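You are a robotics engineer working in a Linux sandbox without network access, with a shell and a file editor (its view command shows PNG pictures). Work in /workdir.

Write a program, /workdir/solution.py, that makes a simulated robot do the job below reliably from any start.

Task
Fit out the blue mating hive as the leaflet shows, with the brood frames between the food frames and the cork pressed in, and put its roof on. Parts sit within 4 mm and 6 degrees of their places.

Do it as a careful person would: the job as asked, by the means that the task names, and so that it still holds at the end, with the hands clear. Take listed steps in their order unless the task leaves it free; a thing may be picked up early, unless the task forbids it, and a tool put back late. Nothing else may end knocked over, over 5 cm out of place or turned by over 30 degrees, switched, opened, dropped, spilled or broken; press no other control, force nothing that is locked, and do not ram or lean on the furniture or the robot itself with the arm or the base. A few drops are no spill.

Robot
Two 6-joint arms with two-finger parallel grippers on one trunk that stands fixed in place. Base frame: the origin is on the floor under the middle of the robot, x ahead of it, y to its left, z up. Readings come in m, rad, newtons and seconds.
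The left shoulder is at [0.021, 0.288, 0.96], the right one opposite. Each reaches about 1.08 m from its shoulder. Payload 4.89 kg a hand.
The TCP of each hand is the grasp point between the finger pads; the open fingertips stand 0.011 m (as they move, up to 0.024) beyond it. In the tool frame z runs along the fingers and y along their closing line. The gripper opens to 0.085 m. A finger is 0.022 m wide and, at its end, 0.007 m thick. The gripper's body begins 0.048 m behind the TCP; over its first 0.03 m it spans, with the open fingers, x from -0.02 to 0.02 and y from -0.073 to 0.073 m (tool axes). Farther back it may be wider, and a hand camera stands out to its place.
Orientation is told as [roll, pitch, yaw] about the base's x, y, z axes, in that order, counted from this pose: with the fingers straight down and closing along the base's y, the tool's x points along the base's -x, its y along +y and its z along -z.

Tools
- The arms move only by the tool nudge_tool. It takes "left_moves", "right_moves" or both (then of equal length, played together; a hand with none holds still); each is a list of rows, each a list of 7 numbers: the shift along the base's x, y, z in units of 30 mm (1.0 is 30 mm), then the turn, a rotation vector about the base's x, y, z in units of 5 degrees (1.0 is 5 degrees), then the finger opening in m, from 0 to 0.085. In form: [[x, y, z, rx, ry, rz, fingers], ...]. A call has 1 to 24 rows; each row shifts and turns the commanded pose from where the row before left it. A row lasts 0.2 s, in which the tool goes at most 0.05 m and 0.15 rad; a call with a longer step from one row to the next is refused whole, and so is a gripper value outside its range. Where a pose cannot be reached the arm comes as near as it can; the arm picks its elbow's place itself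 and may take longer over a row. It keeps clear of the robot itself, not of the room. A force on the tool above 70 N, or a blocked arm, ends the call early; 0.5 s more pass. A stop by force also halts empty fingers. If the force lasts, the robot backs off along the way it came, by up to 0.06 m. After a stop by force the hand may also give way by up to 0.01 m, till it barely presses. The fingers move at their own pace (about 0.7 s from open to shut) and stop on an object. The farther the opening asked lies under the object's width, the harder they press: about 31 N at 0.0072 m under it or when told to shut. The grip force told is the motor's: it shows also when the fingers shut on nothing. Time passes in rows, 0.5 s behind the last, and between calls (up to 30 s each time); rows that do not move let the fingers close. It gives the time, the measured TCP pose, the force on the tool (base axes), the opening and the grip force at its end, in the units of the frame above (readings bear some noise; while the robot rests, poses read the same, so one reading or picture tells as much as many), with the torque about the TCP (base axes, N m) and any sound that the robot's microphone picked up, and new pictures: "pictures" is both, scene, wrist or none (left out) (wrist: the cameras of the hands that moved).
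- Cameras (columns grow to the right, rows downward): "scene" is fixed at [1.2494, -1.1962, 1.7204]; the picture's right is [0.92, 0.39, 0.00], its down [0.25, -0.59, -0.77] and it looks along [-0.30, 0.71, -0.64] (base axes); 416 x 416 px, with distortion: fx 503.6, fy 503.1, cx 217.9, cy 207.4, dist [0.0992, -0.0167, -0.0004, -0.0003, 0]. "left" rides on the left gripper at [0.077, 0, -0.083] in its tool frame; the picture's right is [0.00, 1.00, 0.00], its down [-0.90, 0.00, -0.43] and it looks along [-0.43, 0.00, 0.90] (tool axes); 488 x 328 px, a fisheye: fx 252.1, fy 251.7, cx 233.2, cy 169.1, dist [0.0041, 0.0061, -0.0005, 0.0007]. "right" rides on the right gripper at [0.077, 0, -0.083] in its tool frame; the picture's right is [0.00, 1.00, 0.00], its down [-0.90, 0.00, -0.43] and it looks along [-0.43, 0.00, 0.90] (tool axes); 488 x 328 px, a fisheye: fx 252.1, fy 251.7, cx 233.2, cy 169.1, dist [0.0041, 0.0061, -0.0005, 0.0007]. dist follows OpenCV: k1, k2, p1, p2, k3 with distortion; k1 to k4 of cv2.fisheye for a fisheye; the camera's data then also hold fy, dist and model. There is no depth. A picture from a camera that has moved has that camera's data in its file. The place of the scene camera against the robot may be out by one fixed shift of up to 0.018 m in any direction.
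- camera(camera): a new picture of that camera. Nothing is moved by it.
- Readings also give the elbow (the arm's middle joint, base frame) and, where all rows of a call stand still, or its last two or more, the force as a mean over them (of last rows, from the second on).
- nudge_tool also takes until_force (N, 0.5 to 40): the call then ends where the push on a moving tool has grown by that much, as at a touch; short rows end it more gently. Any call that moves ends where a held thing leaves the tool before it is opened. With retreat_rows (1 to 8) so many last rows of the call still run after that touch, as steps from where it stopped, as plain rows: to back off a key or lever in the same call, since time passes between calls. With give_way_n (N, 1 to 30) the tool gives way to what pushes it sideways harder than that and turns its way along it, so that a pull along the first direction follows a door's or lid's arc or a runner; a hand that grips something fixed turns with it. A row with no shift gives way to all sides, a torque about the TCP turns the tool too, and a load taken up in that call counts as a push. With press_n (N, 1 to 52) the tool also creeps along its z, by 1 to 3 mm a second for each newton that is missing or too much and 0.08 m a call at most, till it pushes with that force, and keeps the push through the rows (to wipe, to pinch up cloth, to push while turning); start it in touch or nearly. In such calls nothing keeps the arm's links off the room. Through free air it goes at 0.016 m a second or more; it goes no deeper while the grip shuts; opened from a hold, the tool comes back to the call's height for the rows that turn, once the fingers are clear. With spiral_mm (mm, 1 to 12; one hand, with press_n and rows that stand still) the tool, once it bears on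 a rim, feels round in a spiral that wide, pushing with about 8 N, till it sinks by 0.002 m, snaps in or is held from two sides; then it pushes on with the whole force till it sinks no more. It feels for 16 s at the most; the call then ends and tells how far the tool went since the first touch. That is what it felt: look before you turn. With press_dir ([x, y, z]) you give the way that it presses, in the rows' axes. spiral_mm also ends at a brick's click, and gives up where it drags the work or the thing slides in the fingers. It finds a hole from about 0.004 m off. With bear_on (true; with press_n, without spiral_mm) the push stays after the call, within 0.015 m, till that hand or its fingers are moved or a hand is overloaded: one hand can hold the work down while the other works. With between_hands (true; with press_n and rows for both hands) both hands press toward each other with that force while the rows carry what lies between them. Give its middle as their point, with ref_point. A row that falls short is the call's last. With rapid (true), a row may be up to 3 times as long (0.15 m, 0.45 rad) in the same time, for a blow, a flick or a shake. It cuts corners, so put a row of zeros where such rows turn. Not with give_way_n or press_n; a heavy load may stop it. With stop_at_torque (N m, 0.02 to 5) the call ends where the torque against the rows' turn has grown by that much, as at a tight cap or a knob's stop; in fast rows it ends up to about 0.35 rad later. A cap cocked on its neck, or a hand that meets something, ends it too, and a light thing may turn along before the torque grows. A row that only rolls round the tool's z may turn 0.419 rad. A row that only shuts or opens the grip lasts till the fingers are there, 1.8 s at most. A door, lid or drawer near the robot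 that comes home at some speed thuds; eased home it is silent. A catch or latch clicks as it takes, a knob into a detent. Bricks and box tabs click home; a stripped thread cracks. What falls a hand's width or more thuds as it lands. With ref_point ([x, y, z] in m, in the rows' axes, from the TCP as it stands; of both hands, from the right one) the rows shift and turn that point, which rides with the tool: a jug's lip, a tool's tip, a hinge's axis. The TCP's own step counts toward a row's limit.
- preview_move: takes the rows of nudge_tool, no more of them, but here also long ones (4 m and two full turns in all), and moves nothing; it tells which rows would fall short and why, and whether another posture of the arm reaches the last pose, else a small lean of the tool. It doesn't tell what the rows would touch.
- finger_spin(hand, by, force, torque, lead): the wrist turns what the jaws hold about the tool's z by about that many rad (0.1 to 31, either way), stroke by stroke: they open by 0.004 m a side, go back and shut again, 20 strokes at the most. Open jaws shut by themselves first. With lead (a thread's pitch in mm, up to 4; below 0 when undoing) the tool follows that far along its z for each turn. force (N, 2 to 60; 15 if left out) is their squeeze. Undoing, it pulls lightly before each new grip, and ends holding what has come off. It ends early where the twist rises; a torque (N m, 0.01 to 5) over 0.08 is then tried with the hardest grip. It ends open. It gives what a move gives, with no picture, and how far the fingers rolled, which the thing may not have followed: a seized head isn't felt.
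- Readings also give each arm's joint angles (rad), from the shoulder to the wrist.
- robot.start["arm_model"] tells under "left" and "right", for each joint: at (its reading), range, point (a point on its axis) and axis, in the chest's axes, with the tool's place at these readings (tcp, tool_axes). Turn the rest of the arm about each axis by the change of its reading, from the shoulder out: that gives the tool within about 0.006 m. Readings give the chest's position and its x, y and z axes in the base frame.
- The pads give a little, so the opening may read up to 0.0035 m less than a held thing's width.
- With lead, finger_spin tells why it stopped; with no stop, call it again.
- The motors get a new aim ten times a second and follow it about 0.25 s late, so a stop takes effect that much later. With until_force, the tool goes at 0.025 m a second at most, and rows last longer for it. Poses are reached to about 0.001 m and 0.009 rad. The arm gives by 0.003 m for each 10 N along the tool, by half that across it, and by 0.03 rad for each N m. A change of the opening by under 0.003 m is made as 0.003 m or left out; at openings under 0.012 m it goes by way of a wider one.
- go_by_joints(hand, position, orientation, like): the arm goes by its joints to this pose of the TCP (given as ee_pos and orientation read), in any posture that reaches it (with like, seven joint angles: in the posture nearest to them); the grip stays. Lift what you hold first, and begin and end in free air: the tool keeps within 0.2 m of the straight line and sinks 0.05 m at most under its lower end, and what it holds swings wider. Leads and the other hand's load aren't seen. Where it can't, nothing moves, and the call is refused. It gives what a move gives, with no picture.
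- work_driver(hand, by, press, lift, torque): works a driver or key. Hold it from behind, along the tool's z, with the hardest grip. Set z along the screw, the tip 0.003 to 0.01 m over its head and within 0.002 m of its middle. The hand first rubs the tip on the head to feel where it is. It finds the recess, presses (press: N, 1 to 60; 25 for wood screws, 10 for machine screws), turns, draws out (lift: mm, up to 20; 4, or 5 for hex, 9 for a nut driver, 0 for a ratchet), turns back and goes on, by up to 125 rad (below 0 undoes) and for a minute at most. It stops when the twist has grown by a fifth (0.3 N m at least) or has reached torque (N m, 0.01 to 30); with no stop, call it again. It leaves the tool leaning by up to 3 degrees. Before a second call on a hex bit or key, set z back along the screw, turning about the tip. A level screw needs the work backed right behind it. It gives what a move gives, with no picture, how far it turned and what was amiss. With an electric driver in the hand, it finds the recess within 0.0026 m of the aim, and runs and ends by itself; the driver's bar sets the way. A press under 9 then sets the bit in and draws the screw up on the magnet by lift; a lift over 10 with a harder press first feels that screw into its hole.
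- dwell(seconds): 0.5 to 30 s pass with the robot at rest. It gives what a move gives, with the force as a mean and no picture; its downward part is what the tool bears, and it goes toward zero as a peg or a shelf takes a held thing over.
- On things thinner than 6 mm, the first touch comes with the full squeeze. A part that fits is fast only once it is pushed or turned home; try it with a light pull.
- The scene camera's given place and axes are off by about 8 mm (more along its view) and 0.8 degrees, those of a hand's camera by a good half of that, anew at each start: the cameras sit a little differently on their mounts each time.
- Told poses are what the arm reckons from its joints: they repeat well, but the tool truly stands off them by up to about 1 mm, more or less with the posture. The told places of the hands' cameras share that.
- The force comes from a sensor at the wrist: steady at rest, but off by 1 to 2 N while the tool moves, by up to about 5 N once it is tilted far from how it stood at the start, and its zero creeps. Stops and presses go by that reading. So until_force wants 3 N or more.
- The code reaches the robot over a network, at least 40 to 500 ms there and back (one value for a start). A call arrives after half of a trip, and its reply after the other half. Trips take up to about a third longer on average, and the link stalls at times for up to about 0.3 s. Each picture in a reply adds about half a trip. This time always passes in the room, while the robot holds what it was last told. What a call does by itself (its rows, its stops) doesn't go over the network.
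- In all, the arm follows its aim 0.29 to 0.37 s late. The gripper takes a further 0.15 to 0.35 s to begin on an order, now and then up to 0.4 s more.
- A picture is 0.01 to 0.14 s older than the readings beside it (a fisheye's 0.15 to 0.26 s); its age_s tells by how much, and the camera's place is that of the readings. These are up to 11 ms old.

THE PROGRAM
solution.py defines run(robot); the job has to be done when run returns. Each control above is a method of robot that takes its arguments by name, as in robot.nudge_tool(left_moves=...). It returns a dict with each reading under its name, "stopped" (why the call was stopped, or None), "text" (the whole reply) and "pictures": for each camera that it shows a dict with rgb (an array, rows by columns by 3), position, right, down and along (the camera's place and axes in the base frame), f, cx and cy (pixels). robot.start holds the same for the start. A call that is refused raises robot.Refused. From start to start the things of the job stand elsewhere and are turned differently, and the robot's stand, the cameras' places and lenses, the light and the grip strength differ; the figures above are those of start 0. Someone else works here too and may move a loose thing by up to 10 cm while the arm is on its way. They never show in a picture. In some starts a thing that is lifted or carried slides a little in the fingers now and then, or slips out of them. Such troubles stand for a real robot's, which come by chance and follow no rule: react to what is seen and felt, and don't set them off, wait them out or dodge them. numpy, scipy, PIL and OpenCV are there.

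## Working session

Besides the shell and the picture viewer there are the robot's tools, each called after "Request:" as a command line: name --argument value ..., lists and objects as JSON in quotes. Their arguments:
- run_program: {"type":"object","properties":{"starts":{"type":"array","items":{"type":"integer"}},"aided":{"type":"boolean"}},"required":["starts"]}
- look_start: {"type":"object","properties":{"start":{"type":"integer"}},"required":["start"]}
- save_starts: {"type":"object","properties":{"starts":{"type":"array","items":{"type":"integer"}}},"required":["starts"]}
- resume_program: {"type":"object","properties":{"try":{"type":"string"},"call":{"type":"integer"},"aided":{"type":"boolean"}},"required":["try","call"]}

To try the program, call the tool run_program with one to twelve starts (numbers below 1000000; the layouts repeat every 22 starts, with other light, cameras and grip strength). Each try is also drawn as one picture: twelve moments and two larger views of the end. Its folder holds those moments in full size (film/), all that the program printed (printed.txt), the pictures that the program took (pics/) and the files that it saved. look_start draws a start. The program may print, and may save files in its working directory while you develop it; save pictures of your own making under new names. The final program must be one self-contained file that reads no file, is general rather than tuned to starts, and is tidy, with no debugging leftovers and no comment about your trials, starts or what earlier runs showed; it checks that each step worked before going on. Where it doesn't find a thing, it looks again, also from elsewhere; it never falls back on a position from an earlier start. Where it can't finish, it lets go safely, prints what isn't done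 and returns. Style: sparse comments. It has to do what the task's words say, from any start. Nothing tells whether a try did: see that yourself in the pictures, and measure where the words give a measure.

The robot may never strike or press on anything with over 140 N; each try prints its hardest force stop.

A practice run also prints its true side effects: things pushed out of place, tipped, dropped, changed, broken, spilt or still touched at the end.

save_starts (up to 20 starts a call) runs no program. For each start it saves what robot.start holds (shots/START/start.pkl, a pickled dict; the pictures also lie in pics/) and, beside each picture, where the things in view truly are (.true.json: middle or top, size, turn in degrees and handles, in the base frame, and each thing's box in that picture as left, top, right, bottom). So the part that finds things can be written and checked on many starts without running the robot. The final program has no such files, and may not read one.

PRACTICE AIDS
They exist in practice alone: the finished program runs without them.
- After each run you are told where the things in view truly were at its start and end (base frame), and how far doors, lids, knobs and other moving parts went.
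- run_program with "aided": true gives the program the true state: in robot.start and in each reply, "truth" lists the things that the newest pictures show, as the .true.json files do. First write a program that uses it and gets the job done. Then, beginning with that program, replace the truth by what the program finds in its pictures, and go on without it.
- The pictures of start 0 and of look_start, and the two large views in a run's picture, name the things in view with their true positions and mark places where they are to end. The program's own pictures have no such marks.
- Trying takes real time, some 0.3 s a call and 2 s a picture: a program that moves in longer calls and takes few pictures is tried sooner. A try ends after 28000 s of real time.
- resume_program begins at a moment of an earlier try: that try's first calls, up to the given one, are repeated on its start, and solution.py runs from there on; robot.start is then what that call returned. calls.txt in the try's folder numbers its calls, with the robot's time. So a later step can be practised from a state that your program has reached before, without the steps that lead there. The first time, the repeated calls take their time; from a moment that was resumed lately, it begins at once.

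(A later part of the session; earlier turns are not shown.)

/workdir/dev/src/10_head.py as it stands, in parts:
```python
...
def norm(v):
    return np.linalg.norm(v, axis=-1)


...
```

```bash
cd /workdir; ls runs/043_start229; for d in runs/043_*; do echo "$d: $(cat $d/printed.txt | head -3)"; done; cat dev/ev.py | head -40; grep -l "left the tool" runs/043_*/calls.txt; head -5 runs/043_start229/calls.txt
```

```text
calls.txt
film
film.png
pics
printed.txt
solution.py
runs/043_start225: 
runs/043_start226: 
runs/043_start227: 
runs/043_start228: 
runs/043_start229: 
runs/043_start230: 
runs/043_start231: 
runs/043_start232: 
runs/043_start233: 
runs/043_start234: 
runs/043_start235: 
runs/043_start236: 
exec(open('/workdir/dev/show.py').read())
np.set_printoptions(precision=1,suppress=True,linewidth=200,formatter={'float':lambda x:'%5.1f'%x})
TRUE={v:k for k,v in SH.items()}
def centre(t):return apply(t.pose,(t.shape.corners.max(0)+t.shape.corners.min(0))/2)
def terr(t,d):
    x=min(d['truth'][TRUE[t.shape]],key=lambda x:norm(np.array(x['centre'])-centre(t)))
    return centre(t)-x['centre'],x
def cases(pats,test):
    for pat in pats:
        for dr in sorted(glob.glob(f'/workdir/runs/{pat}')):
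            if not glob.glob(dr+'/dumps.pkl'):continue
            r=Run(dr.split('/')[-1]);seen=set()
            for d in r.dumps:
                if test(d) and (d['npic'],d['tag']) not in seen:
                    seen.add((d['npic'],d['tag']));yield dr.split('/')[-1],r,d
1 2.9 s nudge_tool
2 14.2 s nudge_tool
3 18.8 s nudge_tool
4 23.4 s nudge_tool
5 28.1 s nudge_tool
```

View /workdir/runs/043_start229/film.png

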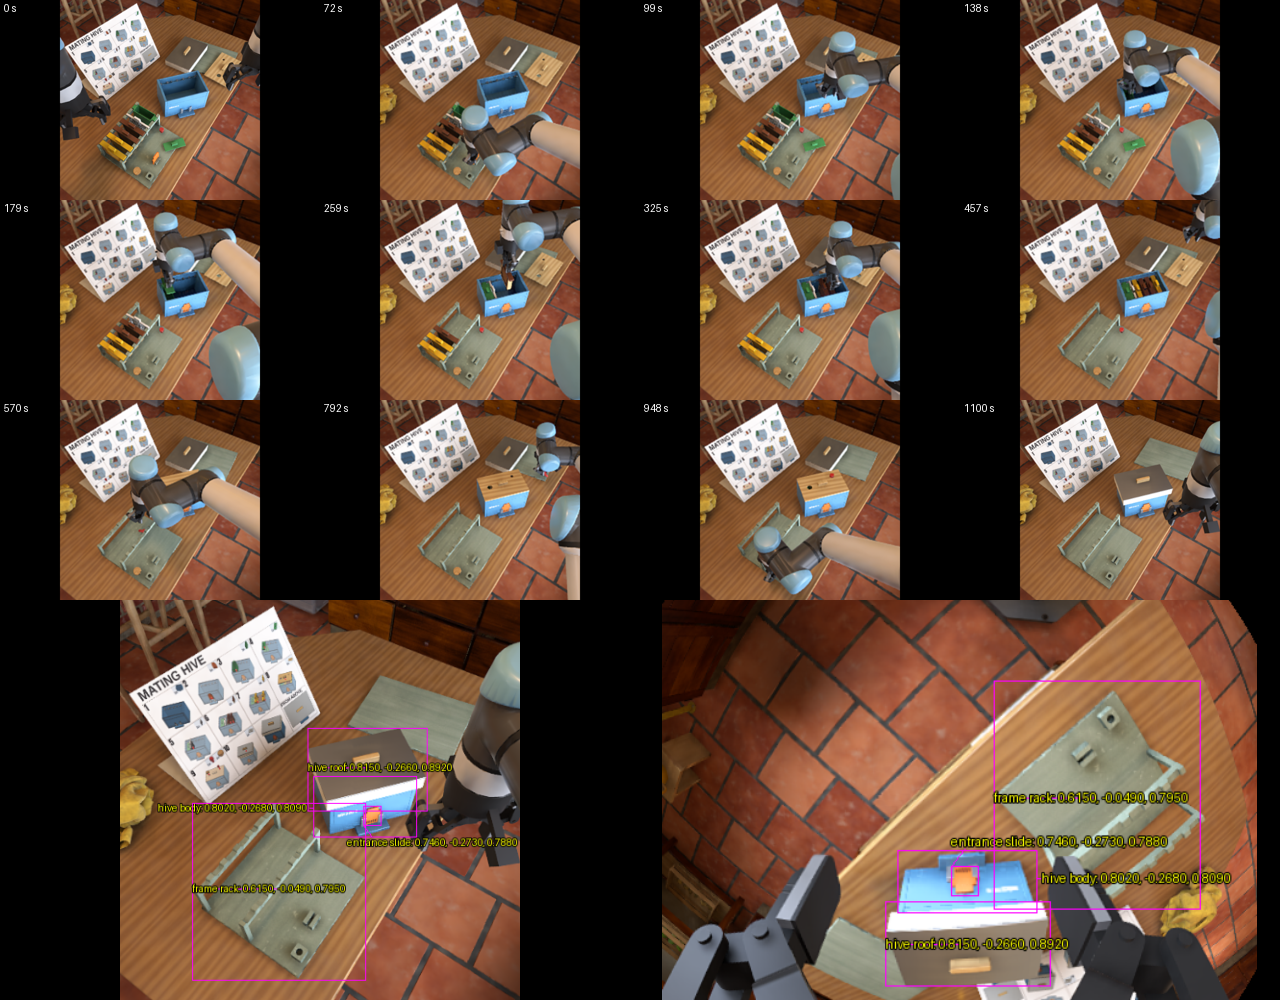

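```bash
cd /workdir && cat > dev/chk.py <<'E'
import sys, numpy as np
# rows: start; hive x y yaw; then x y z yaw (mm, deg) for feeder excl food brood brood food lid slide cover holder roof cork
SEAT = dict(feeder=(-69.6,0,817), excl=(-42.8,0,815), f1=(72.1,0,818), b1=(10.2,0,818), b2=(41.2,0,818), f2=(-20.8,0,818),
            lid=(-69.6,0,856), slide=(0,-68.6,788), cover=(0,0,881), holder=(56.2,32,875), roof=(0,0,892), cork=(-60,0,882))
for line in sys.stdin:
    if not line.strip(): continue
    g=[list(map(float,p.split())) for p in line.split(';')]
    s=int(g[0][0]); hx,hy,ha=g[1]; a=np.radians(ha); R=np.array([[np.cos(a),-np.sin(a)],[np.sin(a),np.cos(a)]])
    o=np.array([hx,hy])+R@[0,13]
    out=[]
    for n,p in zip(SEAT,g[2:]):
        l=R.T@(np.array(p[:2])-o)
        cands=[SEAT[k] for k in SEAT if k[0]==n[0] and len(k)==2] if len(n)==2 else [SEAT[n]]
        e=min(np.linalg.norm(np.r_[l,p[2]]-c) for c in cands)
        da=0 if n in('holder','cork') else abs((p[3]-ha+90)%180-90)
        out.append((e,da,n))
    w=max(out); print(s,'worst %.1f mm (%s), worst turn %.0f deg'%(w[0],w[2],max(x[1] for x in out)))
E
python3 dev/chk.py <<'E'
225;767 -357 64;725 -414 817 64;737 -391 815 64;787 -287 818 64;773 -315 818 64;760 -342 818 64;746 -371 818 64;725 -414 856 -116;818 -381 788 64;755 -351 881 64;750 -286 875 0;755 -350 892 -116;729 -405 882 0
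226;793 -307 117;813 -375 817 117;800 -351 815 117;749 -249 818 117;777 -304 818 117;763 -276 818 117;790 -332 818 117;813 -375 856 -63;843 -282 788 117;782 -312 881 117;728 -276 875 0;782 -312 892 -63;809 -366 882 0
227;857 -160 82;835 -227 817 82;838 -200 815 82;854 -87 818 81;847 -148 818 82;850 -117 818 82;841 -179 818 82;834 -227 856 -98;912 -168 788 82;845 -158 881 82;821 -98 875 0;845 -158 892 -98;836 -217 882 0
228;816 -343 -48;777 -283 817 -48;797 -302 815 -48;874 -387 818 -48;853 -364 818 -48;832 -342 818 -48;811 -318 818 -48;778 -283 856 132;775 -380 788 -47;826 -334 881 -48;888 -353 875 0;826 -335 892 -48;786 -290 882 0
229;802 -268 -84;808 -197 817 -85;812 -224 815 -85;822 -338 818 -85;819 -307 818 -85;816 -277 818 -85;814 -246 818 -84;807 -197 856 -85;746 -273 788 -84;815 -266 881 -84;852 -319 875 0;815 -266 892 95;809 -206 882 0
230;882 -208 34;816 -235 817 34;839 -222 815 34;935 -158 818 -147;909 -175 818 34;883 -191 818 34;857 -209 818 34;816 -236 856 34;913 -254 788 34;875 -197 881 34;905 -140 875 0;874 -197 892 -146;825 -230 882 0
231;817 -239 49;761 -284 817 49;779 -263 815 49;853 -176 818 49;834 -199 818 49;814 -222 818 49;793 -247 818 49;761 -284 856 -130;859 -276 788 49;807 -229 881 49;819 -165 875 0;808 -229 892 49;768 -275 882 0
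232;717 -356 107;725 -427 817 107;717 -401 815 107;684 -291 818 107;692 -322 818 107;702 -351 818 107;711 -380 818 106;725 -426 856 107;770 -340 788 107;705 -359 881 107;659 -315 875 0;706 -359 892 -73;723 -417 882 0
233;758 -367 48;701 -411 817 48;719 -391 815 48;796 -305 818 48;775 -328 818 48;754 -350 818 48;734 -374 818 48;701 -411 856 -131;799 -404 788 48;748 -359 881 48;762 -295 875 0;747 -358 892 -132;708 -404 882 0
234;836 -312 67;798 -371 817 67;807 -347 815 66;851 -241 818 67;841 -270 818 67;828 -298 818 67;815 -326 818 67;798 -371 856 -113;887 -334 788 67;824 -307 881 67;817 -243 875 0;824 -308 892 67;801 -363 882 0
235;818 -305 -24;759 -265 817 -24;784 -275 815 -24;888 -323 818 -24;859 -311 818 -24;832 -298 818 -24;803 -284 818 -24;759 -266 856 -24;795 -356 788 -25;824 -293 881 -24;888 -286 875 0;823 -292 892 156;769 -268 882 0
236;786 -298 112;801 -367 817 112;791 -342 815 112;746 -236 818 113;770 -294 818 112;758 -265 818 112;782 -323 818 112;801 -367 856 112;837 -277 788 112;774 -303 881 112;723 -263 875 0;775 -303 892 -68;797 -359 882 0
E
grep -hv "nudge_tool$" runs/043_*/calls.txt | head -20
```

```text
225 worst 1.4 mm (holder), worst turn 0 deg
226 worst 1.5 mm (holder), worst turn 0 deg
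227 worst 1.5 mm (b1), worst turn 1 deg
228 worst 2.1 mm (feeder), worst turn 1 deg
229 worst 1.5 mm (excl), worst turn 1 deg
230 worst 1.7 mm (holder), worst turn 1 deg
231 worst 2.3 mm (holder), worst turn 1 deg
232 worst 1.7 mm (b1), worst turn 1 deg
233 worst 1.4 mm (roof), worst turn 1 deg
234 worst 1.3 mm (b1), worst turn 1 deg
235 worst 2.2 mm (b1), worst turn 1 deg
236 worst 1.2 mm (excl), worst turn 1 deg
```

```bash
cd /workdir && ls runs/043_start229/pics | wc -l; ls runs/043_start229/pics | head -8; ls runs/043_start229/film; cat dev/mont.py | head -30; for s in 225 226 227 228 229 230 231 232 233 234 235 236; do echo -n "$s pics: $(ls runs/043_start$s/pics/*.png | wc -l) gaps:"; awk '{t=$2; if (t-p>20) printf " %s@%d(%d)", $1,t,t-p; p=t} END {print ""}' runs/043_start$s/calls.txt; done
```

```text
220
000_left.json
000_left.png
000_right.json
000_right.png
000_scene.json
000_scene.png
002_right.json
002_right.png
00_0s.png
01_72s.png
02_99s.png
03_138s.png
04_179s.png
05_259s.png
06_325s.png
07_457s.png
08_570s.png
09_792s.png
10_948s.png
11_1100s.png
import sys,cv2,numpy as np
out=sys.argv[1];cols=int(sys.argv[2]);sc=float(sys.argv[3])
ims=[]
for f in sys.argv[4:]:
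    im=cv2.imread(f);im=cv2.resize(im,None,fx=sc,fy=sc,interpolation=cv2.INTER_CUBIC)
    cv2.putText(im,f.split('/')[-1][:-4],(5,15),0,0.5,(0,255,0),1);ims.append(im)
H=max(i.shape[0] for i in ims);W=max(i.shape[1] for i in ims)
rows=-(-len(ims)//cols);o=np.zeros((rows*H,cols*W,3),np.uint8)
for k,i in enumerate(ims):o[k//cols*H:k//cols*H+i.shape[0],k%cols*W:k%cols*W+i.shape[1]]=i
cv2.imwrite(out,o)
225 pics: 74 gaps:
226 pics: 84 gaps:
227 pics: 75 gaps: 6@49(20)
228 pics: 83 gaps: 6@47(20) 193@549(22)
229 pics: 110 gaps: 6@49(21) 200@602(32) 222@703(27) 225@743(30) 269@853(21)
230 pics: 71 gaps: 6@48(20)
231 pics: 76 gaps: 6@48(20) 230@660(23)
232 pics: 77 gaps:
233 pics: 74 gaps:
234 pics: 81 gaps: 6@48(20) 258@692(24)
235 pics: 80 gaps:
236 pics: 103 gaps: 86@284(32) 90@330(34) 105@398(31) 109@443(33) 128@526(27) 131@556(21)
```

View /workdir/runs/043_start236/film.png

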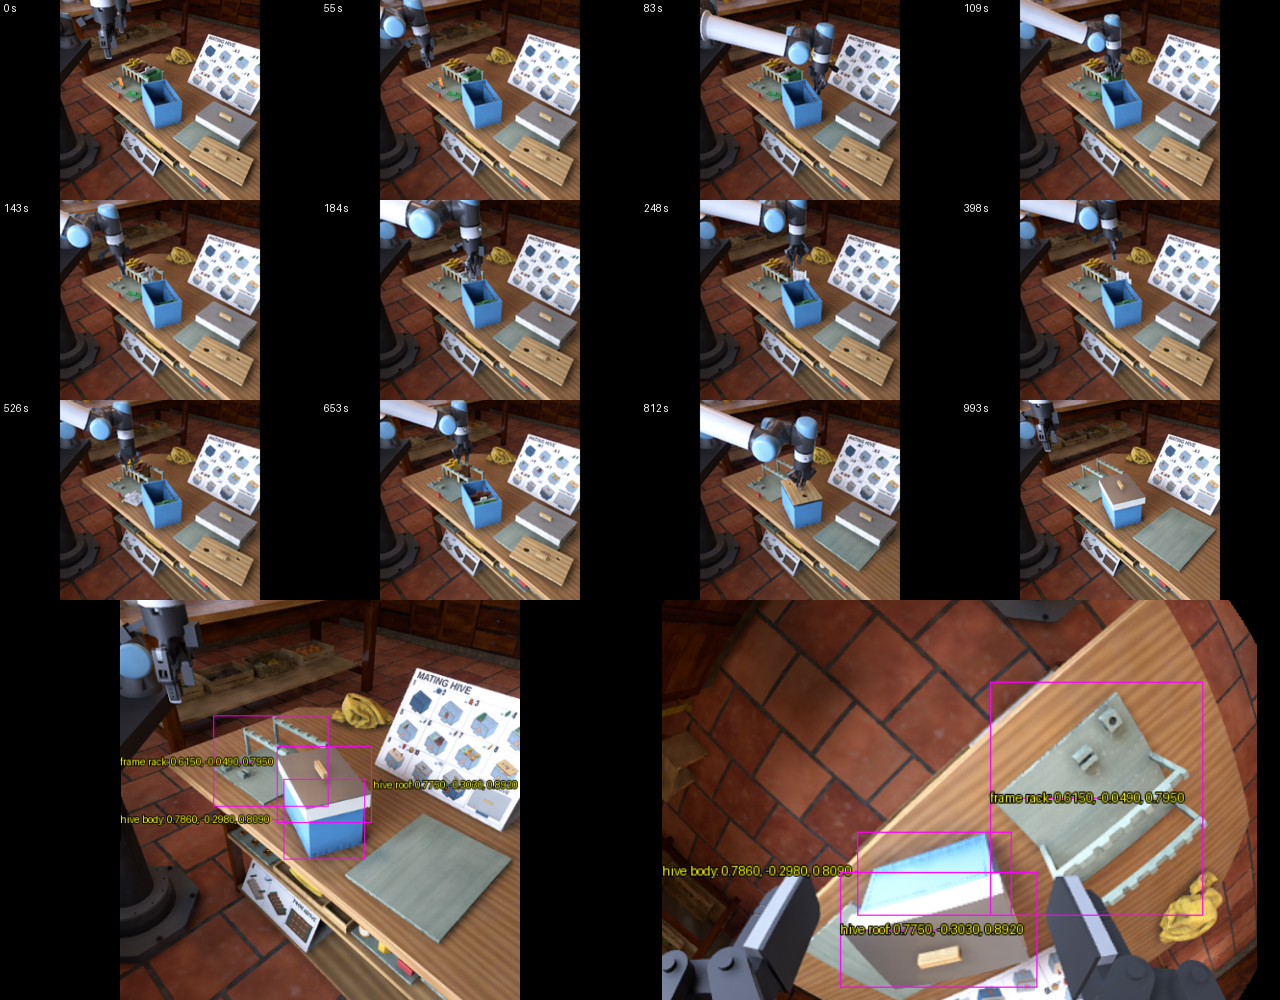

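```bash
cd /workdir && ls runs/043_start229/pics/*.png | awk -F/ '{print $NF}' | awk -F_ '$1>=175 && $1<=300 {printf "%s ", $1}'; f=$(ls runs/043_start229/pics/*right.png | awk -F/ '{split($NF,a,"_"); if (a[1]>=180 && a[1]<=300) print}' | awk 'NR%2==1' | head -24); python3 dev/mont.py /tmp/m.png 5 0.62 $f
```

```text
178 183 187 191 196 201 202 205 211 212 216 221 222 225 226 227 228 229 230 231 234 235 237 238 242 249 257 258 259 260 262 263 265 266 267 270 277 
```

View /tmp/m.png

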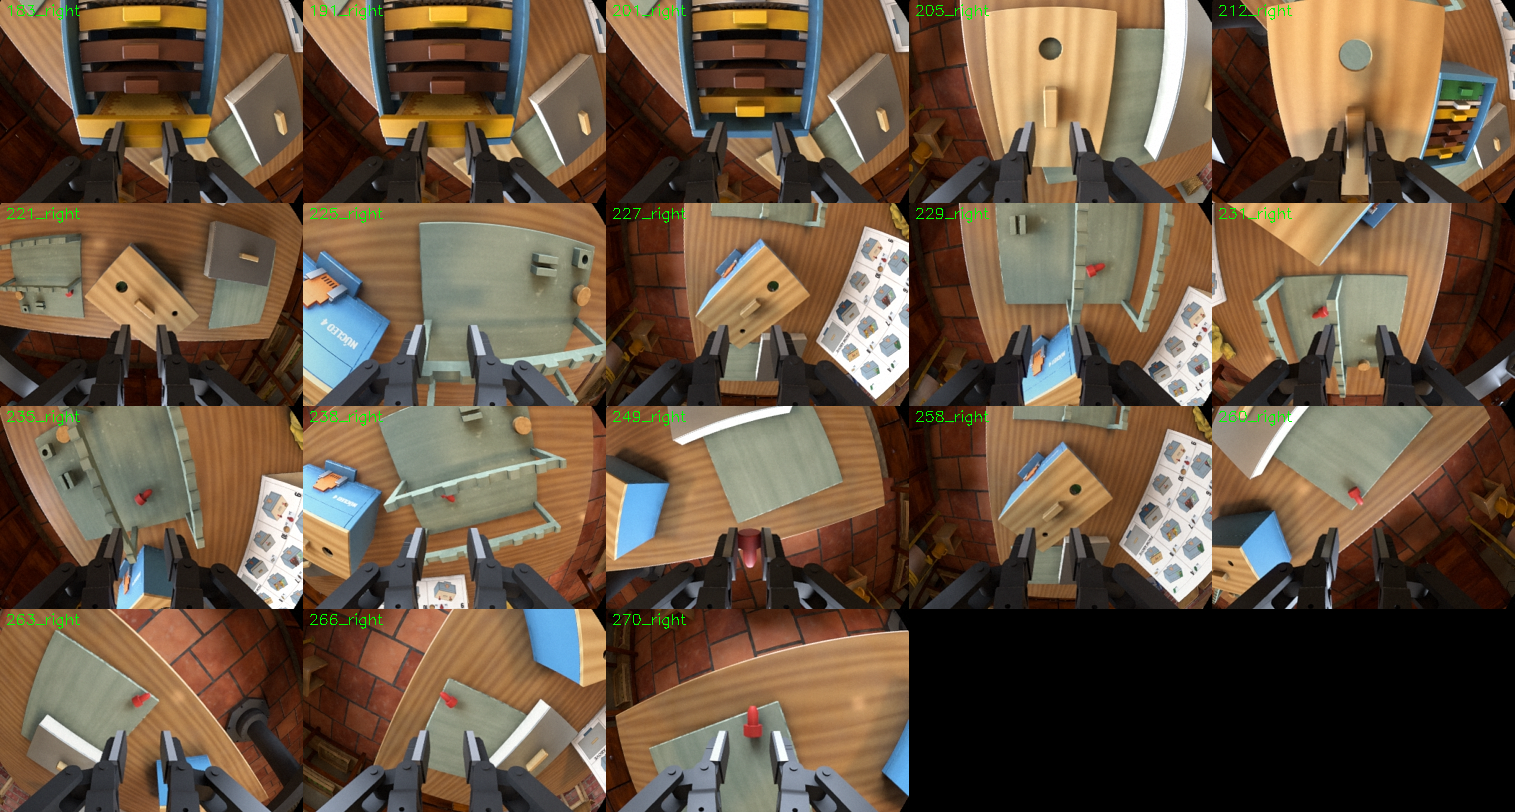

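Request:
run_program --starts '[237,238,239,240,241,242,243,244,245,246,247,248]'

```text
start 237: the program ran to its end; ended at 751 s after 287 calls; force stops 0; side effects: none; picture: runs/044_start237/film.png
truly, at the start (base frame, m): hive body middle [0.747, -0.303, 0.809], turned 32.0 degrees; frame feeder middle [0.686, -0.113, 0.813], turned -45.0 degrees; queen excluder middle [0.653, -0.08, 0.811], turned -45.0 degrees; food frame middle [0.546, 0.027, 0.814], turned -45.0 degrees; brood frame middle [0.601, -0.028, 0.814], turned -45.0 degrees; brood frame middle [0.629, -0.056, 0.814], turned -45.0 degrees; food frame middle [0.573, -0.001, 0.814], turned -45.0 degrees; feeder lid middle [0.515, -0.215, 0.763], turned -53.0 degrees; entrance slide middle [0.504, -0.129, 0.786], turned -45.0 degrees; inner cover middle [0.882, -0.564, 0.765], turned 136.0 degrees; queen cell holder middle [0.693, 0.014, 0.761], turned -128.0 degrees; hive roof middle [1.04, -0.441, 0.782], turned -46.0 degrees; vent cork middle [0.474, -0.049, 0.762], turned -45.0 degrees; frame rack middle [0.58, -0.085, 0.795], turned -45.0 degrees
truly, at the end (base frame, m): hive body middle [0.746, -0.303, 0.809], turned 31.0 degrees; frame feeder middle [0.679, -0.329, 0.817], turned 31.0 degrees; queen excluder middle [0.703, -0.314, 0.815], turned 32.0 degrees; food frame middle [0.801, -0.254, 0.818], turned 31.0 degrees; brood frame middle [0.775, -0.271, 0.818], turned 31.0 degrees; brood frame middle [0.748, -0.287, 0.818], turned 31.0 degrees; food frame middle [0.721, -0.303, 0.818], turned 31.0 degrees; feeder lid middle [0.679, -0.328, 0.856], turned 32.0 degrees; entrance slide middle [0.775, -0.351, 0.788], turned 31.0 degrees; inner cover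 middle [0.739, -0.293, 0.881], turned 31.0 degrees; queen cell holder middle [0.771, -0.237, 0.875], turned -96.0 degrees; hive roof middle [0.739, -0.292, 0.892], turned 31.0 degrees; vent cork middle [0.688, -0.324, 0.882], turned -12.0 degrees; frame rack middle [0.58, -0.085, 0.795], turned -45.0 degrees

start 238: the program ran to its end; ended at 843 s after 337 calls; force stops 0; side effects: none; picture: runs/044_start238/film.png
truly, at the start (base frame, m): hive body middle [0.803, -0.426, 0.809], turned -26.0 degrees; frame feeder middle [0.721, -0.219, 0.813], turned -45.0 degrees; queen excluder middle [0.689, -0.187, 0.811], turned -45.0 degrees; food frame middle [0.581, -0.079, 0.814], turned -45.0 degrees; brood frame middle [0.636, -0.134, 0.814], turned -45.0 degrees; brood frame middle [0.664, -0.162, 0.814], turned -45.0 degrees; food frame middle [0.609, -0.107, 0.814], turned -45.0 degrees; feeder lid middle [0.6, -0.334, 0.764], turned 117.0 degrees; entrance slide middle [0.54, -0.235, 0.786], turned -45.0 degrees; inner cover middle [0.967, -0.671, 0.765], turned -41.0 degrees; queen cell holder middle [0.66, -0.025, 0.761], turned 102.0 degrees; hive roof middle [1.075, -0.546, 0.782], turned -41.0 degrees; vent cork middle [0.509, -0.136, 0.762], turned 150.0 degrees; frame rack middle [0.615, -0.191, 0.795], turned -45.0 degrees
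truly, at the end (base frame, m): hive body middle [0.803, -0.426, 0.809], turned -26.0 degrees; frame feeder middle [0.746, -0.384, 0.817], turned -26.0 degrees; queen excluder middle [0.77, -0.395, 0.815], turned -26.0 degrees; food frame middle [0.874, -0.446, 0.818], turned -26.0 degrees; brood frame middle [0.846, -0.432, 0.818], turned -26.0 degrees; brood frame middle [0.818, -0.419, 0.818], turned -26.0 degrees; food frame middle [0.79, -0.405, 0.818], turned -26.0 degrees; feeder lid middle [0.747, -0.384, 0.856], turned 153.0 degrees; entrance slide middle [0.779, -0.476, 0.788], turned -26.0 degrees; inner cover middle [0.81, -0.414, 0.881], turned -26.0 degrees; queen cell holder middle [0.874, -0.41, 0.875], turned 75.0 degrees; hive roof middle [0.81, -0.415, 0.892], turned -26.0 degrees; vent cork middle [0.756, -0.387, 0.882], turned 124.0 degrees; frame rack middle [0.615, -0.191, 0.795], turned -45.0 degrees

start 239: the program ran to its end; ended at 775 s after 268 calls; force stops 0; side effects: none; picture: runs/044_start239/film.png
truly, at the start (base frame, m): hive body middle [0.82, -0.333, 0.809], turned 33.0 degrees; frame feeder middle [0.719, -0.166, 0.813], turned -45.0 degrees; queen excluder middle [0.687, -0.133, 0.811], turned -45.0 degrees; food frame middle [0.58, -0.025, 0.814], turned -45.0 degrees; brood frame middle [0.635, -0.08, 0.814], turned -45.0 degrees; brood frame middle [0.662, -0.108, 0.814], turned -45.0 degrees; food frame middle [0.607, -0.052, 0.814], turned -45.0 degrees; feeder lid middle [0.603, -0.298, 0.764], turned -86.0 degrees; entrance slide middle [0.537, -0.181, 0.786], turned -45.0 degrees; inner cover middle [0.95, -0.583, 0.765], turned -47.0 degrees; queen cell holder middle [0.785,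 -0.091, 0.761], turned -107.0 degrees; hive roof middle [1.084, -0.481, 0.782], turned -41.0 degrees; vent cork middle [0.502, -0.112, 0.762], turned 93.0 degrees; frame rack middle [0.613, -0.137, 0.795], turned -45.0 degrees
truly, at the end (base frame, m): hive body middle [0.82, -0.333, 0.809], turned 33.0 degrees; frame feeder middle [0.754, -0.362, 0.817], turned 33.0 degrees; queen excluder middle [0.776, -0.346, 0.815], turned 33.0 degrees; food frame middle [0.872, -0.282, 0.818], turned 33.0 degrees; brood frame middle [0.847, -0.3, 0.818], turned 34.0 degrees; brood frame middle [0.821, -0.317, 0.818], turned 34.0 degrees; food frame middle [0.795, -0.334, 0.818], turned 33.0 degrees; feeder lid middle [0.754, -0.361, 0.856], turned -146.0 degrees; entrance slide middle [0.851, -0.38, 0.788], turned 34.0 degrees; inner cover middle [0.812, -0.322, 0.881], turned 33.0 degrees; hive roof middle [0.814, -0.323, 0.892], turned 33.0 degrees; vent cork middle [0.762, -0.355, 0.882], turned 127.0 degrees; frame rack middle [0.613, -0.137, 0.795], turned -45.0 degrees

start 240: the program ran to its end; ended at 972 s after 321 calls; force stops 0; side effects: none; picture: runs/044_start240/film.png
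truly, at the start (base frame, m): hive body middle [0.81, -0.406, 0.809], turned 27.0 degrees; frame feeder middle [0.681, -0.19, 0.813], turned -43.0 degrees; queen excluder middle [0.647, -0.158, 0.811], turned -43.0 degrees; food frame middle [0.536, -0.055, 0.814], turned -43.0 degrees; brood frame middle [0.593, -0.108, 0.814], turned -43.0 degrees; brood frame middle [0.622, -0.134, 0.814], turned -43.0 degrees; food frame middle [0.565, -0.081, 0.814], turned -43.0 degrees; feeder lid middle [0.6, -0.27, 0.764], turned 138.0 degrees; entrance slide middle [0.5, -0.212, 0.786], turned -43.0 degrees; inner cover middle [0.932, -0.643, 0.765], turned 132.0 degrees; queen cell holder middle [0.562, -0.216, 0.769], turned 61.0 degrees; hive roof middle [1.093, -0.55, 0.782], turned -57.0 degrees; vent cork middle [0.467, -0.133, 0.762], turned -43.0 degrees; frame rack middle [0.574, -0.165, 0.795], turned -43.0 degrees; yellow t-shirt middle [0.866, 0.199, 0.777], its own corners (two of the hem, then the upper outer ends) [[0.845, 0.172, 0.747], [0.877, 0.186, 0.746], [0.97, 0.182, 0.746], [0.78, 0.251, 0.75]], the middle of its top edge [0.88, 0.245, 0.747], 19% lying open
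truly, at the end (base frame, m): hive body middle [0.808, -0.405, 0.809], turned 27.0 degrees; frame feeder middle [0.739, -0.425, 0.817], turned 27.0 degrees; queen excluder middle [0.764, -0.414, 0.815], turned 28.0 degrees; food frame middle [0.866, -0.36, 0.818], turned 27.0 degrees; brood frame middle [0.838, -0.374, 0.818], turned 27.0 degrees; brood frame middle [0.811, -0.389, 0.818], turned 27.0 degrees; food frame middle [0.783, -0.402, 0.818], turned 28.0 degrees; feeder lid middle [0.739, -0.424, 0.856], turned -153.0 degrees; entrance slide middle [0.834, -0.454, 0.788], turned 28.0 degrees; inner cover middle [0.802, -0.393, 0.881], turned 27.0 degrees; queen cell holder middle [0.838, -0.339, 0.875], turned 88.0 degrees; hive roof middle [0.803, -0.393, 0.892], turned 27.0 degrees; vent cork middle [0.748, -0.42, 0.882], turned -16.0 degrees; frame rack middle [0.574, -0.165, 0.795], turned -43.0 degrees

start 241: the program ran to its end; ended at 688 s after 266 calls; force stops 0; side effects: none; picture: runs/044_start241/film.png
truly, at the start (base frame, m): hive body middle [0.846, -0.29, 0.809], turned 29.0 degrees; frame feeder middle [0.675, -0.11, 0.813], turned -42.0 degrees; queen excluder middle [0.641, -0.08, 0.811], turned -42.0 degrees; food frame middle [0.527, 0.022, 0.814], turned -42.0 degrees; brood frame middle [0.586, -0.03, 0.814], turned -42.0 degrees; brood frame middle [0.615, -0.056, 0.814], turned -42.0 degrees; food frame middle [0.556, -0.004, 0.814], turned -42.0 degrees; feeder lid middle [0.569, -0.181, 0.764], turned -38.0 degrees; entrance slide middle [0.494, -0.137, 0.786], turned -42.0 degrees; inner cover middle [0.938, -0.594, 0.765], turned -51.0 degrees; queen cell holder middle [0.666, 0.038,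 0.761], turned -143.0 degrees; hive roof middle [1.059, -0.465, 0.782], turned -53.0 degrees; vent cork middle [0.46, -0.058, 0.762], turned -42.0 degrees; frame rack middle [0.567, -0.088, 0.795], turned -42.0 degrees
truly, at the end (base frame, m): hive body middle [0.844, -0.289, 0.809], turned 30.0 degrees; frame feeder middle [0.778, -0.312, 0.817], turned 30.0 degrees; queen excluder middle [0.8, -0.299, 0.815], turned 30.0 degrees; food frame middle [0.9, -0.242, 0.818], turned 30.0 degrees; brood frame middle [0.873, -0.257, 0.818], turned 30.0 degrees; brood frame middle [0.847, -0.273, 0.818], turned 30.0 degrees; food frame middle [0.819, -0.288, 0.818], turned 29.0 degrees; feeder lid middle [0.778, -0.311, 0.856], turned 30.0 degrees; entrance slide middle [0.873, -0.337, 0.788], turned 30.0 degrees; inner cover middle [0.837, -0.277, 0.881], turned 30.0 degrees; queen cell holder middle [0.87, -0.222, 0.875], turned -114.0 degrees; hive roof middle [0.836, -0.277, 0.892], turned -150.0 degrees; vent cork middle [0.785, -0.306, 0.882], turned -12.0 degrees; frame rack middle [0.567, -0.088, 0.795], turned -42.0 degrees

start 242: the program ran to its end; ended at 791 s after 279 calls; force stops 0; side effects: none; picture: runs/044_start242/film.png
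truly, at the start (base frame, m): hive body middle [0.866, -0.252, 0.809], turned 109.0 degrees; frame feeder middle [0.721, -0.078, 0.813], turned -45.0 degrees; queen excluder middle [0.689, -0.045, 0.811], turned -45.0 degrees; food frame middle [0.581, 0.062, 0.814], turned -45.0 degrees; brood frame middle [0.636, 0.007, 0.814], turned -45.0 degrees; brood frame middle [0.664, -0.021, 0.814], turned -45.0 degrees; food frame middle [0.609, 0.035, 0.814], turned -45.0 degrees; feeder lid middle [0.643, -0.207, 0.763], turned -22.0 degrees; entrance slide middle [0.54, -0.094, 0.786], turned -45.0 degrees; inner cover middle [0.978, -0.549, 0.765], turned -48.0 degrees; queen cell holder middle [0.45, -0.058, 0.769], turned -98.0 degrees; hive roof middle [1.101, -0.437, 0.782], turned -48.0 degrees; vent cork middle [0.509, -0.014, 0.762], turned -45.0 degrees; frame rack middle [0.615, -0.049, 0.795], turned -45.0 degrees
truly, at the end (base frame, m): hive body middle [0.866, -0.252, 0.809], turned 109.0 degrees; frame feeder middle [0.877, -0.322, 0.817], turned 109.0 degrees; queen excluder middle [0.867, -0.296, 0.815], turned 109.0 degrees; food frame middle [0.829, -0.188, 0.818], turned 109.0 degrees; brood frame middle [0.85, -0.246, 0.818], turned 109.0 degrees; brood frame middle [0.84, -0.216, 0.818], turned 109.0 degrees; food frame middle [0.86, -0.275, 0.818], turned 109.0 degrees; feeder lid middle [0.877, -0.322, 0.856], turned -70.0 degrees; entrance slide middle [0.918, -0.234, 0.788], turned 108.0 degrees; inner cover middle [0.853, -0.256, 0.881], turned 109.0 degrees; queen cell holder middle [0.805, -0.213, 0.875], turned 11.0 degrees; hive roof middle [0.854, -0.254, 0.892], turned -71.0 degrees; vent cork middle [0.873, -0.313, 0.882],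 turned 97.0 degrees; frame rack middle [0.615, -0.049, 0.795], turned -45.0 degrees

start 243: the program ran to its end; ended at 851 s after 328 calls; force stops 0; side effects: none; picture: runs/044_start243/film.png
truly, at the start (base frame, m): hive body middle [0.851, -0.188, 0.809], turned 147.0 degrees; frame feeder middle [0.721, -0.078, 0.813], turned -45.0 degrees; queen excluder middle [0.689, -0.045, 0.811], turned -45.0 degrees; food frame middle [0.581, 0.062, 0.814], turned -45.0 degrees; brood frame middle [0.636, 0.007, 0.814], turned -45.0 degrees; brood frame middle [0.664, -0.02, 0.814], turned -45.0 degrees; food frame middle [0.609, 0.035, 0.814], turned -45.0 degrees; feeder lid middle [0.6, -0.199, 0.764], turned 145.0 degrees; entrance slide middle [0.54, -0.094, 0.786], turned -45.0 degrees; inner cover middle [1.065, -0.603, 0.765], turned -23.0 degrees; queen cell holder middle [0.614, -0.097, 0.769], turned 24.0 degrees; hive roof middle [1.13, -0.45, 0.782], turned -23.0 degrees; vent cork middle [0.509, -0.014, 0.762], turned -45.0 degrees; frame rack middle [0.615, -0.049, 0.795], turned -45.0 degrees
truly, at the end (base frame, m): hive body middle [0.851, -0.188, 0.809], turned 147.0 degrees; frame feeder middle [0.902, -0.237, 0.817], turned 147.0 degrees; queen excluder middle [0.881, -0.222, 0.815], turned 147.0 degrees; food frame middle [0.784, -0.16, 0.818], turned 147.0 degrees; brood frame middle [0.81, -0.177, 0.818], turned 147.0 degrees; brood frame middle [0.835, -0.193, 0.818], turned 147.0 degrees; food frame middle [0.861, -0.21, 0.818], turned 147.0 degrees; feeder lid middle [0.902, -0.237, 0.856], turned 147.0 degrees; entrance slide middle [0.881, -0.141, 0.788], turned 147.0 degrees; inner cover middle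 [0.845, -0.199, 0.881], turned 147.0 degrees; queen cell holder middle [0.78, -0.195, 0.875], turned -164.0 degrees; hive roof middle [0.845, -0.199, 0.892], turned -33.0 degrees; vent cork middle [0.895, -0.231, 0.882], turned 106.0 degrees; frame rack middle [0.615, -0.049, 0.795], turned -45.0 degrees

start 244: the program ran to its end; ended at 899 s after 341 calls; force stops 0; side effects: none; picture: runs/044_start244/film.png
truly, at the start (base frame, m): hive body middle [0.84, -0.268, 0.809], turned -164.0 degrees; frame feeder middle [0.686, -0.113, 0.813], turned -45.0 degrees; queen excluder middle [0.653, -0.08, 0.811], turned -45.0 degrees; food frame middle [0.546, 0.027, 0.814], turned -45.0 degrees; brood frame middle [0.601, -0.028, 0.814], turned -45.0 degrees; brood frame middle [0.629, -0.056, 0.814], turned -45.0 degrees; food frame middle [0.573, -0.001, 0.814], turned -45.0 degrees; feeder lid middle [0.546, -0.236, 0.764], turned 110.0 degrees; entrance slide middle [0.504, -0.129, 0.786], turned -45.0 degrees; inner cover middle [0.921, -0.577, 0.765], turned 115.0 degrees; queen cell holder middle [0.624, -0.172, 0.769], turned -56.0 degrees; hive roof middle [1.079, -0.476, 0.782], turned -49.0 degrees; vent cork middle [0.474, -0.049, 0.762], turned -45.0 degrees; frame rack middle [0.58, -0.085, 0.795], turned -45.0 degrees; yellow t-shirt middle [0.866, 0.27, 0.777], its own corners (two of the hem, then the upper outer ends) [[0.845, 0.243, 0.747], [0.877, 0.256, 0.746], [0.97, 0.253, 0.746], [0.78, 0.322, 0.75]], the middle of its top edge [0.88, 0.316, 0.747], 19% lying open
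truly, at the end (base frame, m): hive body middle [0.84, -0.27, 0.809], turned -163.0 degrees; frame feeder middle [0.911, -0.263, 0.817], turned -163.0 degrees; queen excluder middle [0.885, -0.27, 0.815], turned -164.0 degrees; food frame middle [0.775, -0.303, 0.818], turned -163.0 degrees; brood frame middle [0.804, -0.294, 0.818], turned -163.0 degrees; brood frame middle [0.834, -0.285, 0.818], turned -164.0 degrees; food frame middle [0.864, -0.276, 0.818], turned -163.0 degrees; feeder lid middle [0.911, -0.263, 0.856], turned 17.0 degrees; entrance slide middle [0.824, -0.217, 0.788], turned -163.0 degrees; inner cover middle [0.844, -0.281, 0.881], turned -163.0 degrees; queen cell holder middle [0.799, -0.329, 0.875], turned -20.0 degrees; hive roof middle [0.844, -0.281, 0.892], turned -163.0 degrees; vent cork middle [0.902, -0.264, 0.882], turned 152.0 degrees; frame rack middle [0.58, -0.085, 0.795], turned -45.0 degrees

start 245: the program ran to its end; ended at 814 s after 286 calls; force stops 0; side effects: none; picture: runs/044_start245/film.png
truly, at the start (base frame, m): hive body middle [0.862, -0.239, 0.809], turned 157.0 degrees; frame feeder middle [0.704, -0.073, 0.813], turned -44.0 degrees; queen excluder middle [0.671, -0.041, 0.811], turned -44.0 degrees; food frame middle [0.561, 0.064, 0.814], turned -44.0 degrees; brood frame middle [0.617, 0.01, 0.814], turned -44.0 degrees; brood frame middle [0.646, -0.017, 0.814], turned -44.0 degrees; food frame middle [0.589, 0.037, 0.814], turned -44.0 degrees; feeder lid middle [0.542, -0.16, 0.764], turned -33.0 degrees; entrance slide middle [0.523, -0.093, 0.786], turned -44.0 degrees; inner cover middle [0.957, -0.573, 0.765], turned -38.0 degrees; queen cell holder middle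 [0.54, -0.06, 0.769], turned -168.0 degrees; hive roof middle [1.11, -0.457, 0.782], turned -49.0 degrees; vent cork middle [0.491, -0.014, 0.762], turned -44.0 degrees; frame rack middle [0.597, -0.047, 0.795], turned -44.0 degrees
truly, at the end (base frame, m): hive body middle [0.862, -0.24, 0.809], turned 157.0 degrees; frame feeder middle [0.922, -0.279, 0.817], turned 156.0 degrees; queen excluder middle [0.897, -0.268, 0.815], turned 157.0 degrees; food frame middle [0.791, -0.224, 0.818], turned 157.0 degrees; brood frame middle [0.819, -0.236, 0.818], turned 157.0 degrees; brood frame middle [0.848, -0.247, 0.818], turned 157.0 degrees; food frame middle [0.877, -0.259, 0.818], turned 157.0 degrees; feeder lid middle [0.921, -0.279, 0.856], turned -24.0 degrees; entrance slide middle [0.885, -0.189, 0.788], turned 157.0 degrees; inner cover middle [0.858, -0.251, 0.881], turned 157.0 degrees; queen cell holder middle [0.794, -0.259, 0.875], turned 3.0 degrees; hive roof middle [0.859, -0.251, 0.892], turned -23.0 degrees; vent cork middle [0.913, -0.275, 0.882], turned 112.0 degrees; frame rack middle [0.597, -0.047, 0.795], turned -44.0 degrees

start 246: the program ran to its end; ended at 1348 s after 173 calls; force stops 0; side effects: none; picture: runs/044_start246/film.png
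truly, at the start (base frame, m): hive body middle [0.835, -0.276, 0.809], turned 17.0 degrees; frame feeder middle [0.724, -0.077, 0.813], turned -40.0 degrees; queen excluder middle [0.688, -0.048, 0.811], turned -40.0 degrees; food frame middle [0.571, 0.049, 0.814], turned -40.0 degrees; brood frame middle [0.631, -0.001, 0.814], turned -40.0 degrees; brood frame middle [0.662, -0.026, 0.814], turned -40.0 degrees; food frame middle [0.601, 0.024, 0.814], turned -40.0 degrees; feeder lid middle [0.633, -0.207, 0.764], turned -159.0 degrees; entrance slide middle [0.545, -0.111, 0.786], turned -40.0 degrees; inner cover middle [1.018, -0.594, 0.765], turned -36.0 degrees; queen cell holder middle [0.451, -0.063, 0.769], turned 89.0 degrees; hive roof middle [1.116, -0.46, 0.782], turned -36.0 degrees; vent cork middle [0.507, -0.034, 0.762], turned -40.0 degrees; frame rack middle [0.616, -0.059, 0.795], turned -40.0 degrees
truly, at the end (base frame, m): hive body middle [0.835, -0.276, 0.809], turned 17.0 degrees; frame feeder middle [0.724, -0.077, 0.813], turned -40.0 degrees; queen excluder middle [0.688, -0.048, 0.811], turned -40.0 degrees; food frame middle [0.571, 0.049, 0.814], turned -40.0 degrees; brood frame middle [0.631, -0.001, 0.814], turned -40.0 degrees; brood frame middle [0.662, -0.026, 0.814], turned -40.0 degrees; food frame middle [0.601, 0.024, 0.814], turned -40.0 degrees; feeder lid middle [0.633, -0.207, 0.764], turned -159.0 degrees; entrance slide middle [0.889, -0.287, 0.775], turned -115.0 degrees; inner cover middle [1.018, -0.594, 0.765], turned -36.0 degrees; queen cell holder middle [0.451, -0.063, 0.769], turned 89.0 degrees; hive roof middle [1.116, -0.46, 0.782], turned -36.0 degrees; vent cork middle [0.507, -0.034, 0.762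], turned -40.0 degrees; frame rack middle [0.616, -0.059, 0.795], turned -40.0 degrees
Stopped: no grip reaches the entrance slide. Not fitted: entrance slide, feeder, feeder lid, queen excluder, first brood frame, second brood frame, first food frame, second food frame, inner cover, queen cell holder, cork, roof.

start 247: the program ran to its end; ended at 615 s after 241 calls; force stops 0; side effects: none; picture: runs/044_start247/film.png
truly, at the start (base frame, m): hive body middle [0.768, -0.356, 0.809], turned 64.0 degrees; frame feeder middle [0.654, -0.161, 0.813], turned -42.0 degrees; queen excluder middle [0.62, -0.13, 0.811], turned -42.0 degrees; food frame middle [0.507, -0.028, 0.814], turned -42.0 degrees; brood frame middle [0.565, -0.08, 0.814], turned -42.0 degrees; brood frame middle [0.594, -0.107, 0.814], turned -42.0 degrees; food frame middle [0.536, -0.054, 0.814], turned -42.0 degrees; feeder lid middle [0.567, -0.247, 0.764], turned -23.0 degrees; entrance slide middle [0.473, -0.186, 0.786], turned -42.0 degrees; inner cover middle [0.935, -0.664, 0.765], turned 128.0 degrees; queen cell holder middle [0.525, -0.198, 0.769], turned 162.0 degrees; hive roof middle [1.097, -0.504, 0.782], turned -26.0 degrees; vent cork middle [0.439, -0.108, 0.762], turned -42.0 degrees; frame rack middle [0.547, -0.138, 0.795], turned -42.0 degrees; yellow t-shirt middle [0.831, 0.235, 0.777], its own corners (two of the hem, then the upper outer ends) [[0.81, 0.208, 0.747], [0.841, 0.221, 0.746], [0.934, 0.217, 0.746], [0.744, 0.287, 0.75]], the middle of its top edge [0.845, 0.28, 0.747], 19% lying open
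truly, at the end (base frame, m): hive body middle [0.767, -0.356, 0.809], turned 64.0 degrees; frame feeder middle [0.725, -0.413, 0.817], turned 64.0 degrees; queen excluder middle [0.736, -0.389, 0.815], turned 64.0 degrees; food frame middle [0.787, -0.286, 0.818], turned 64.0 degrees; brood frame middle [0.774, -0.314, 0.818], turned 64.0 degrees; brood frame middle [0.759, -0.341, 0.818], turned 64.0 degrees; food frame middle [0.746, -0.37, 0.818], turned 64.0 degrees; feeder lid middle [0.725, -0.413, 0.856], turned -116.0 degrees; entrance slide middle [0.816, -0.381, 0.788], turned 64.0 degrees; inner cover middle [0.756, -0.351, 0.881], turned 64.0 degrees; queen cell holder middle [0.751, -0.286, 0.875], turned -134.0 degrees; hive roof middle [0.757, -0.351, 0.892], turned 64.0 degrees; vent cork middle [0.729, -0.405, 0.882], turned 21.0 degrees; frame rack middle [0.547, -0.138, 0.795], turned -42.0 degrees

start 248: the program ran to its end; ended at 902 s after 300 calls; force stops 0; side effects: none; picture: runs/044_start248/film.png
truly, at the start (base frame, m): hive body middle [0.795, -0.306, 0.809], turned 117.0 degrees; frame feeder middle [0.686, -0.113, 0.813], turned -45.0 degrees; queen excluder middle [0.653, -0.08, 0.811], turned -45.0 degrees; food frame middle [0.546, 0.027, 0.814], turned -45.0 degrees; brood frame middle [0.601, -0.028, 0.814], turned -45.0 degrees; brood frame middle [0.629, -0.056, 0.814], turned -45.0 degrees; food frame middle [0.573, -0.001, 0.814], turned -45.0 degrees; feeder lid middle [0.521, -0.236, 0.762], turned 163.0 degrees; entrance slide middle [0.504, -0.129, 0.786], turned -45.0 degrees; inner cover middle [0.941, -0.561, 0.765], turned -46.0 degrees; queen cell holder middle [0.485, -0.157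, 0.769], turned -121.0 degrees; hive roof middle [1.091, -0.444, 0.782], turned -36.0 degrees; vent cork middle [0.474, -0.049, 0.762], turned -45.0 degrees; frame rack middle [0.58, -0.085, 0.795], turned -45.0 degrees
truly, at the end (base frame, m): hive body middle [0.795, -0.306, 0.809], turned 117.0 degrees; frame feeder middle [0.815, -0.374, 0.817], turned 117.0 degrees; queen excluder middle [0.803, -0.349, 0.815], turned 117.0 degrees; food frame middle [0.751, -0.248, 0.818], turned 117.0 degrees; brood frame middle [0.765, -0.275, 0.818], turned 117.0 degrees; brood frame middle [0.779, -0.302, 0.818], turned 117.0 degrees; food frame middle [0.793, -0.331, 0.818], turned 117.0 degrees; feeder lid middle [0.815, -0.374, 0.856], turned -63.0 degrees; entrance slide middle [0.845, -0.281, 0.788], turned 117.0 degrees; inner cover middle [0.783, -0.312, 0.881], turned 117.0 degrees; queen cell holder middle [0.729, -0.277, 0.875], turned -4.0 degrees; hive roof middle [0.782, -0.312, 0.892], turned 117.0 degrees; vent cork middle [0.81, -0.366, 0.882], turned 68.0 degrees; frame rack middle [0.58, -0.085, 0.795], turned -45.0 degrees
```

```bash
cd /workdir; cmp solution.py dev/old/solution_043.py && echo same; python3 dev/chk.py <<'E'
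237;746 -303 31;679 -329 817 31;703 -314 815 32;801 -254 818 31;775 -271 818 31;748 -287 818 31;721 -303 818 31;679 -328 856 32;775 -351 788 31;739 -293 881 31;771 -237 875 0;739 -292 892 31;688 -324 882 0
238;803 -426 -26;746 -384 817 -26;770 -395 815 -26;874 -446 818 -26;846 -432 818 -26;818 -419 818 -26;790 -405 818 -26;747 -384 856 153;779 -476 788 -26;810 -414 881 -26;874 -410 875 0;810 -415 892 -26;756 -387 882 0
240;808 -405 27;739 -425 817 27;764 -414 815 28;866 -360 818 27;838 -374 818 27;811 -389 818 27;783 -402 818 28;739 -424 856 -153;834 -454 788 28;802 -393 881 27;838 -339 875 0;803 -393 892 27;748 -420 882 0
241;844 -289 30;778 -312 817 30;800 -299 815 30;900 -242 818 30;873 -257 818 30;847 -273 818 30;819 -288 818 29;778 -311 856 30;873 -337 788 30;837 -277 881 30;870 -222 875 0;836 -277 892 -150;785 -306 882 0
242;866 -252 109;877 -322 817 109;867 -296 815 109;829 -188 818 109;850 -246 818 109;840 -216 818 109;860 -275 818 109;877 -322 856 -70;918 -234 788 108;853 -256 881 109;805 -213 875 0;854 -254 892 -71;873 -313 882 0
243;851 -188 147;902 -237 817 147;881 -222 815 147;784 -160 818 147;810 -177 818 147;835 -193 818 147;861 -210 818 147;902 -237 856 147;881 -141 788 147;845 -199 881 147;780 -195 875 0;845 -199 892 -33;895 -231 882 0
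244;840 -270 -163;911 -263 817 -163;885 -270 815 -164;775 -303 818 -163;804 -294 818 -163;834 -285 818 -164;864 -276 818 -163;911 -263 856 17;824 -217 788 -163;844 -281 881 -163;799 -329 875 0;844 -281 892 -163;902 -264 882 0
245;862 -240 157;922 -279 817 156;897 -268 815 157;791 -224 818 157;819 -236 818 157;848 -247 818 157;877 -259 818 157;921 -279 856 -24;885 -189 788 157;858 -251 881 157;794 -259 875 0;859 -251 892 -23;913 -275 882 0
247;767 -356 64;725 -413 817 64;736 -389 815 64;787 -286 818 64;774 -314 818 64;759 -341 818 64;746 -370 818 64;725 -413 856 -116;816 -381 788 64;756 -351 881 64;751 -286 875 0;757 -351 892 64;729 -405 882 0
248;795 -306 117;815 -374 817 117;803 -349 815 117;751 -248 818 117;765 -275 818 117;779 -302 818 117;793 -331 818 117;815 -374 856 -63;845 -281 788 117;783 -312 881 117;729 -277 875 0;782 -312 892 117;810 -366 882 0
E
head -40 runs/044_start246/calls.txt | tr '\n' ';'; echo; ls runs/044_start246/pics/*.png | head -30 | awk -F/ '{printf "%s ", $NF}'; f=$(ls runs/044_start246/pics/*right.png | sed -n 7,18p); python3 dev/mont.py /tmp/m.png 4 0.8 $f
```

```text
same
237 worst 1.5 mm (holder), worst turn 1 deg
238 worst 1.6 mm (cork), worst turn 1 deg
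240 worst 1.5 mm (lid), worst turn 1 deg
241 worst 1.8 mm (cork), worst turn 1 deg
242 worst 2.3 mm (roof), worst turn 1 deg
243 worst 1.2 mm (excl), worst turn 0 deg
244 worst 1.4 mm (roof), worst turn 1 deg
245 worst 2.3 mm (roof), worst turn 1 deg
247 worst 1.8 mm (roof), worst turn 0 deg
248 worst 1.4 mm (roof), worst turn 0 deg
1 3.0 s nudge_tool;2 13.3 s nudge_tool;3 18.1 s nudge_tool;4 22.8 s nudge_tool;5 27.5 s nudge_tool;6 45.5 s nudge_tool;7 55.0 s nudge_tool;8 58.6 s nudge_tool;9 61.7 s nudge_tool;10 63.4 s nudge_tool;11 64.5 s nudge_tool;12 67.5 s nudge_tool;13 69.6 s nudge_tool;14 71.1 s nudge_tool;15 74.7 s nudge_tool;16 76.8 s nudge_tool;17 78.9 s nudge_tool;18 80.6 s nudge_tool;19 84.0 s nudge_tool;20 88.7 s nudge_tool;21 91.8 s nudge_tool;22 94.2 s nudge_tool;23 98.9 s nudge_tool;24 104.8 s nudge_tool;25 109.3 s nudge_tool;26 114.0 s nudge_tool;27 147.3 s nudge_tool;28 152.0 s nudge_tool;29 157.9 s nudge_tool;30 160.0 s nudge_tool;31 164.7 s nudge_tool;32 185.5 s nudge_tool;33 190.2 s nudge_tool;34 196.1 s nudge_tool;35 198.2 s nudge_tool;36 202.9 s nudge_tool;37 226.0 s nudge_tool;38 230.7 s nudge_tool;39 235.4 s nudge_tool;40 241.3 s nudge_tool;
000_left.png 000_right.png 000_scene.png 002_right.png 004_right.png 005_right.png 007_right.png 008_right.png 010_right.png 013_right.png 021_right.png 027_right.png 028_right.png 030_right.png 031_right.png 033_right.png 036_right.png 037_right.png 039_right.png 041_right.png 044_right.png 045_right.png 046_right.png 048_right.png 051_right.png 052_right.png 053_right.png 055_right.png 056_right.png 059_right.png 
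```

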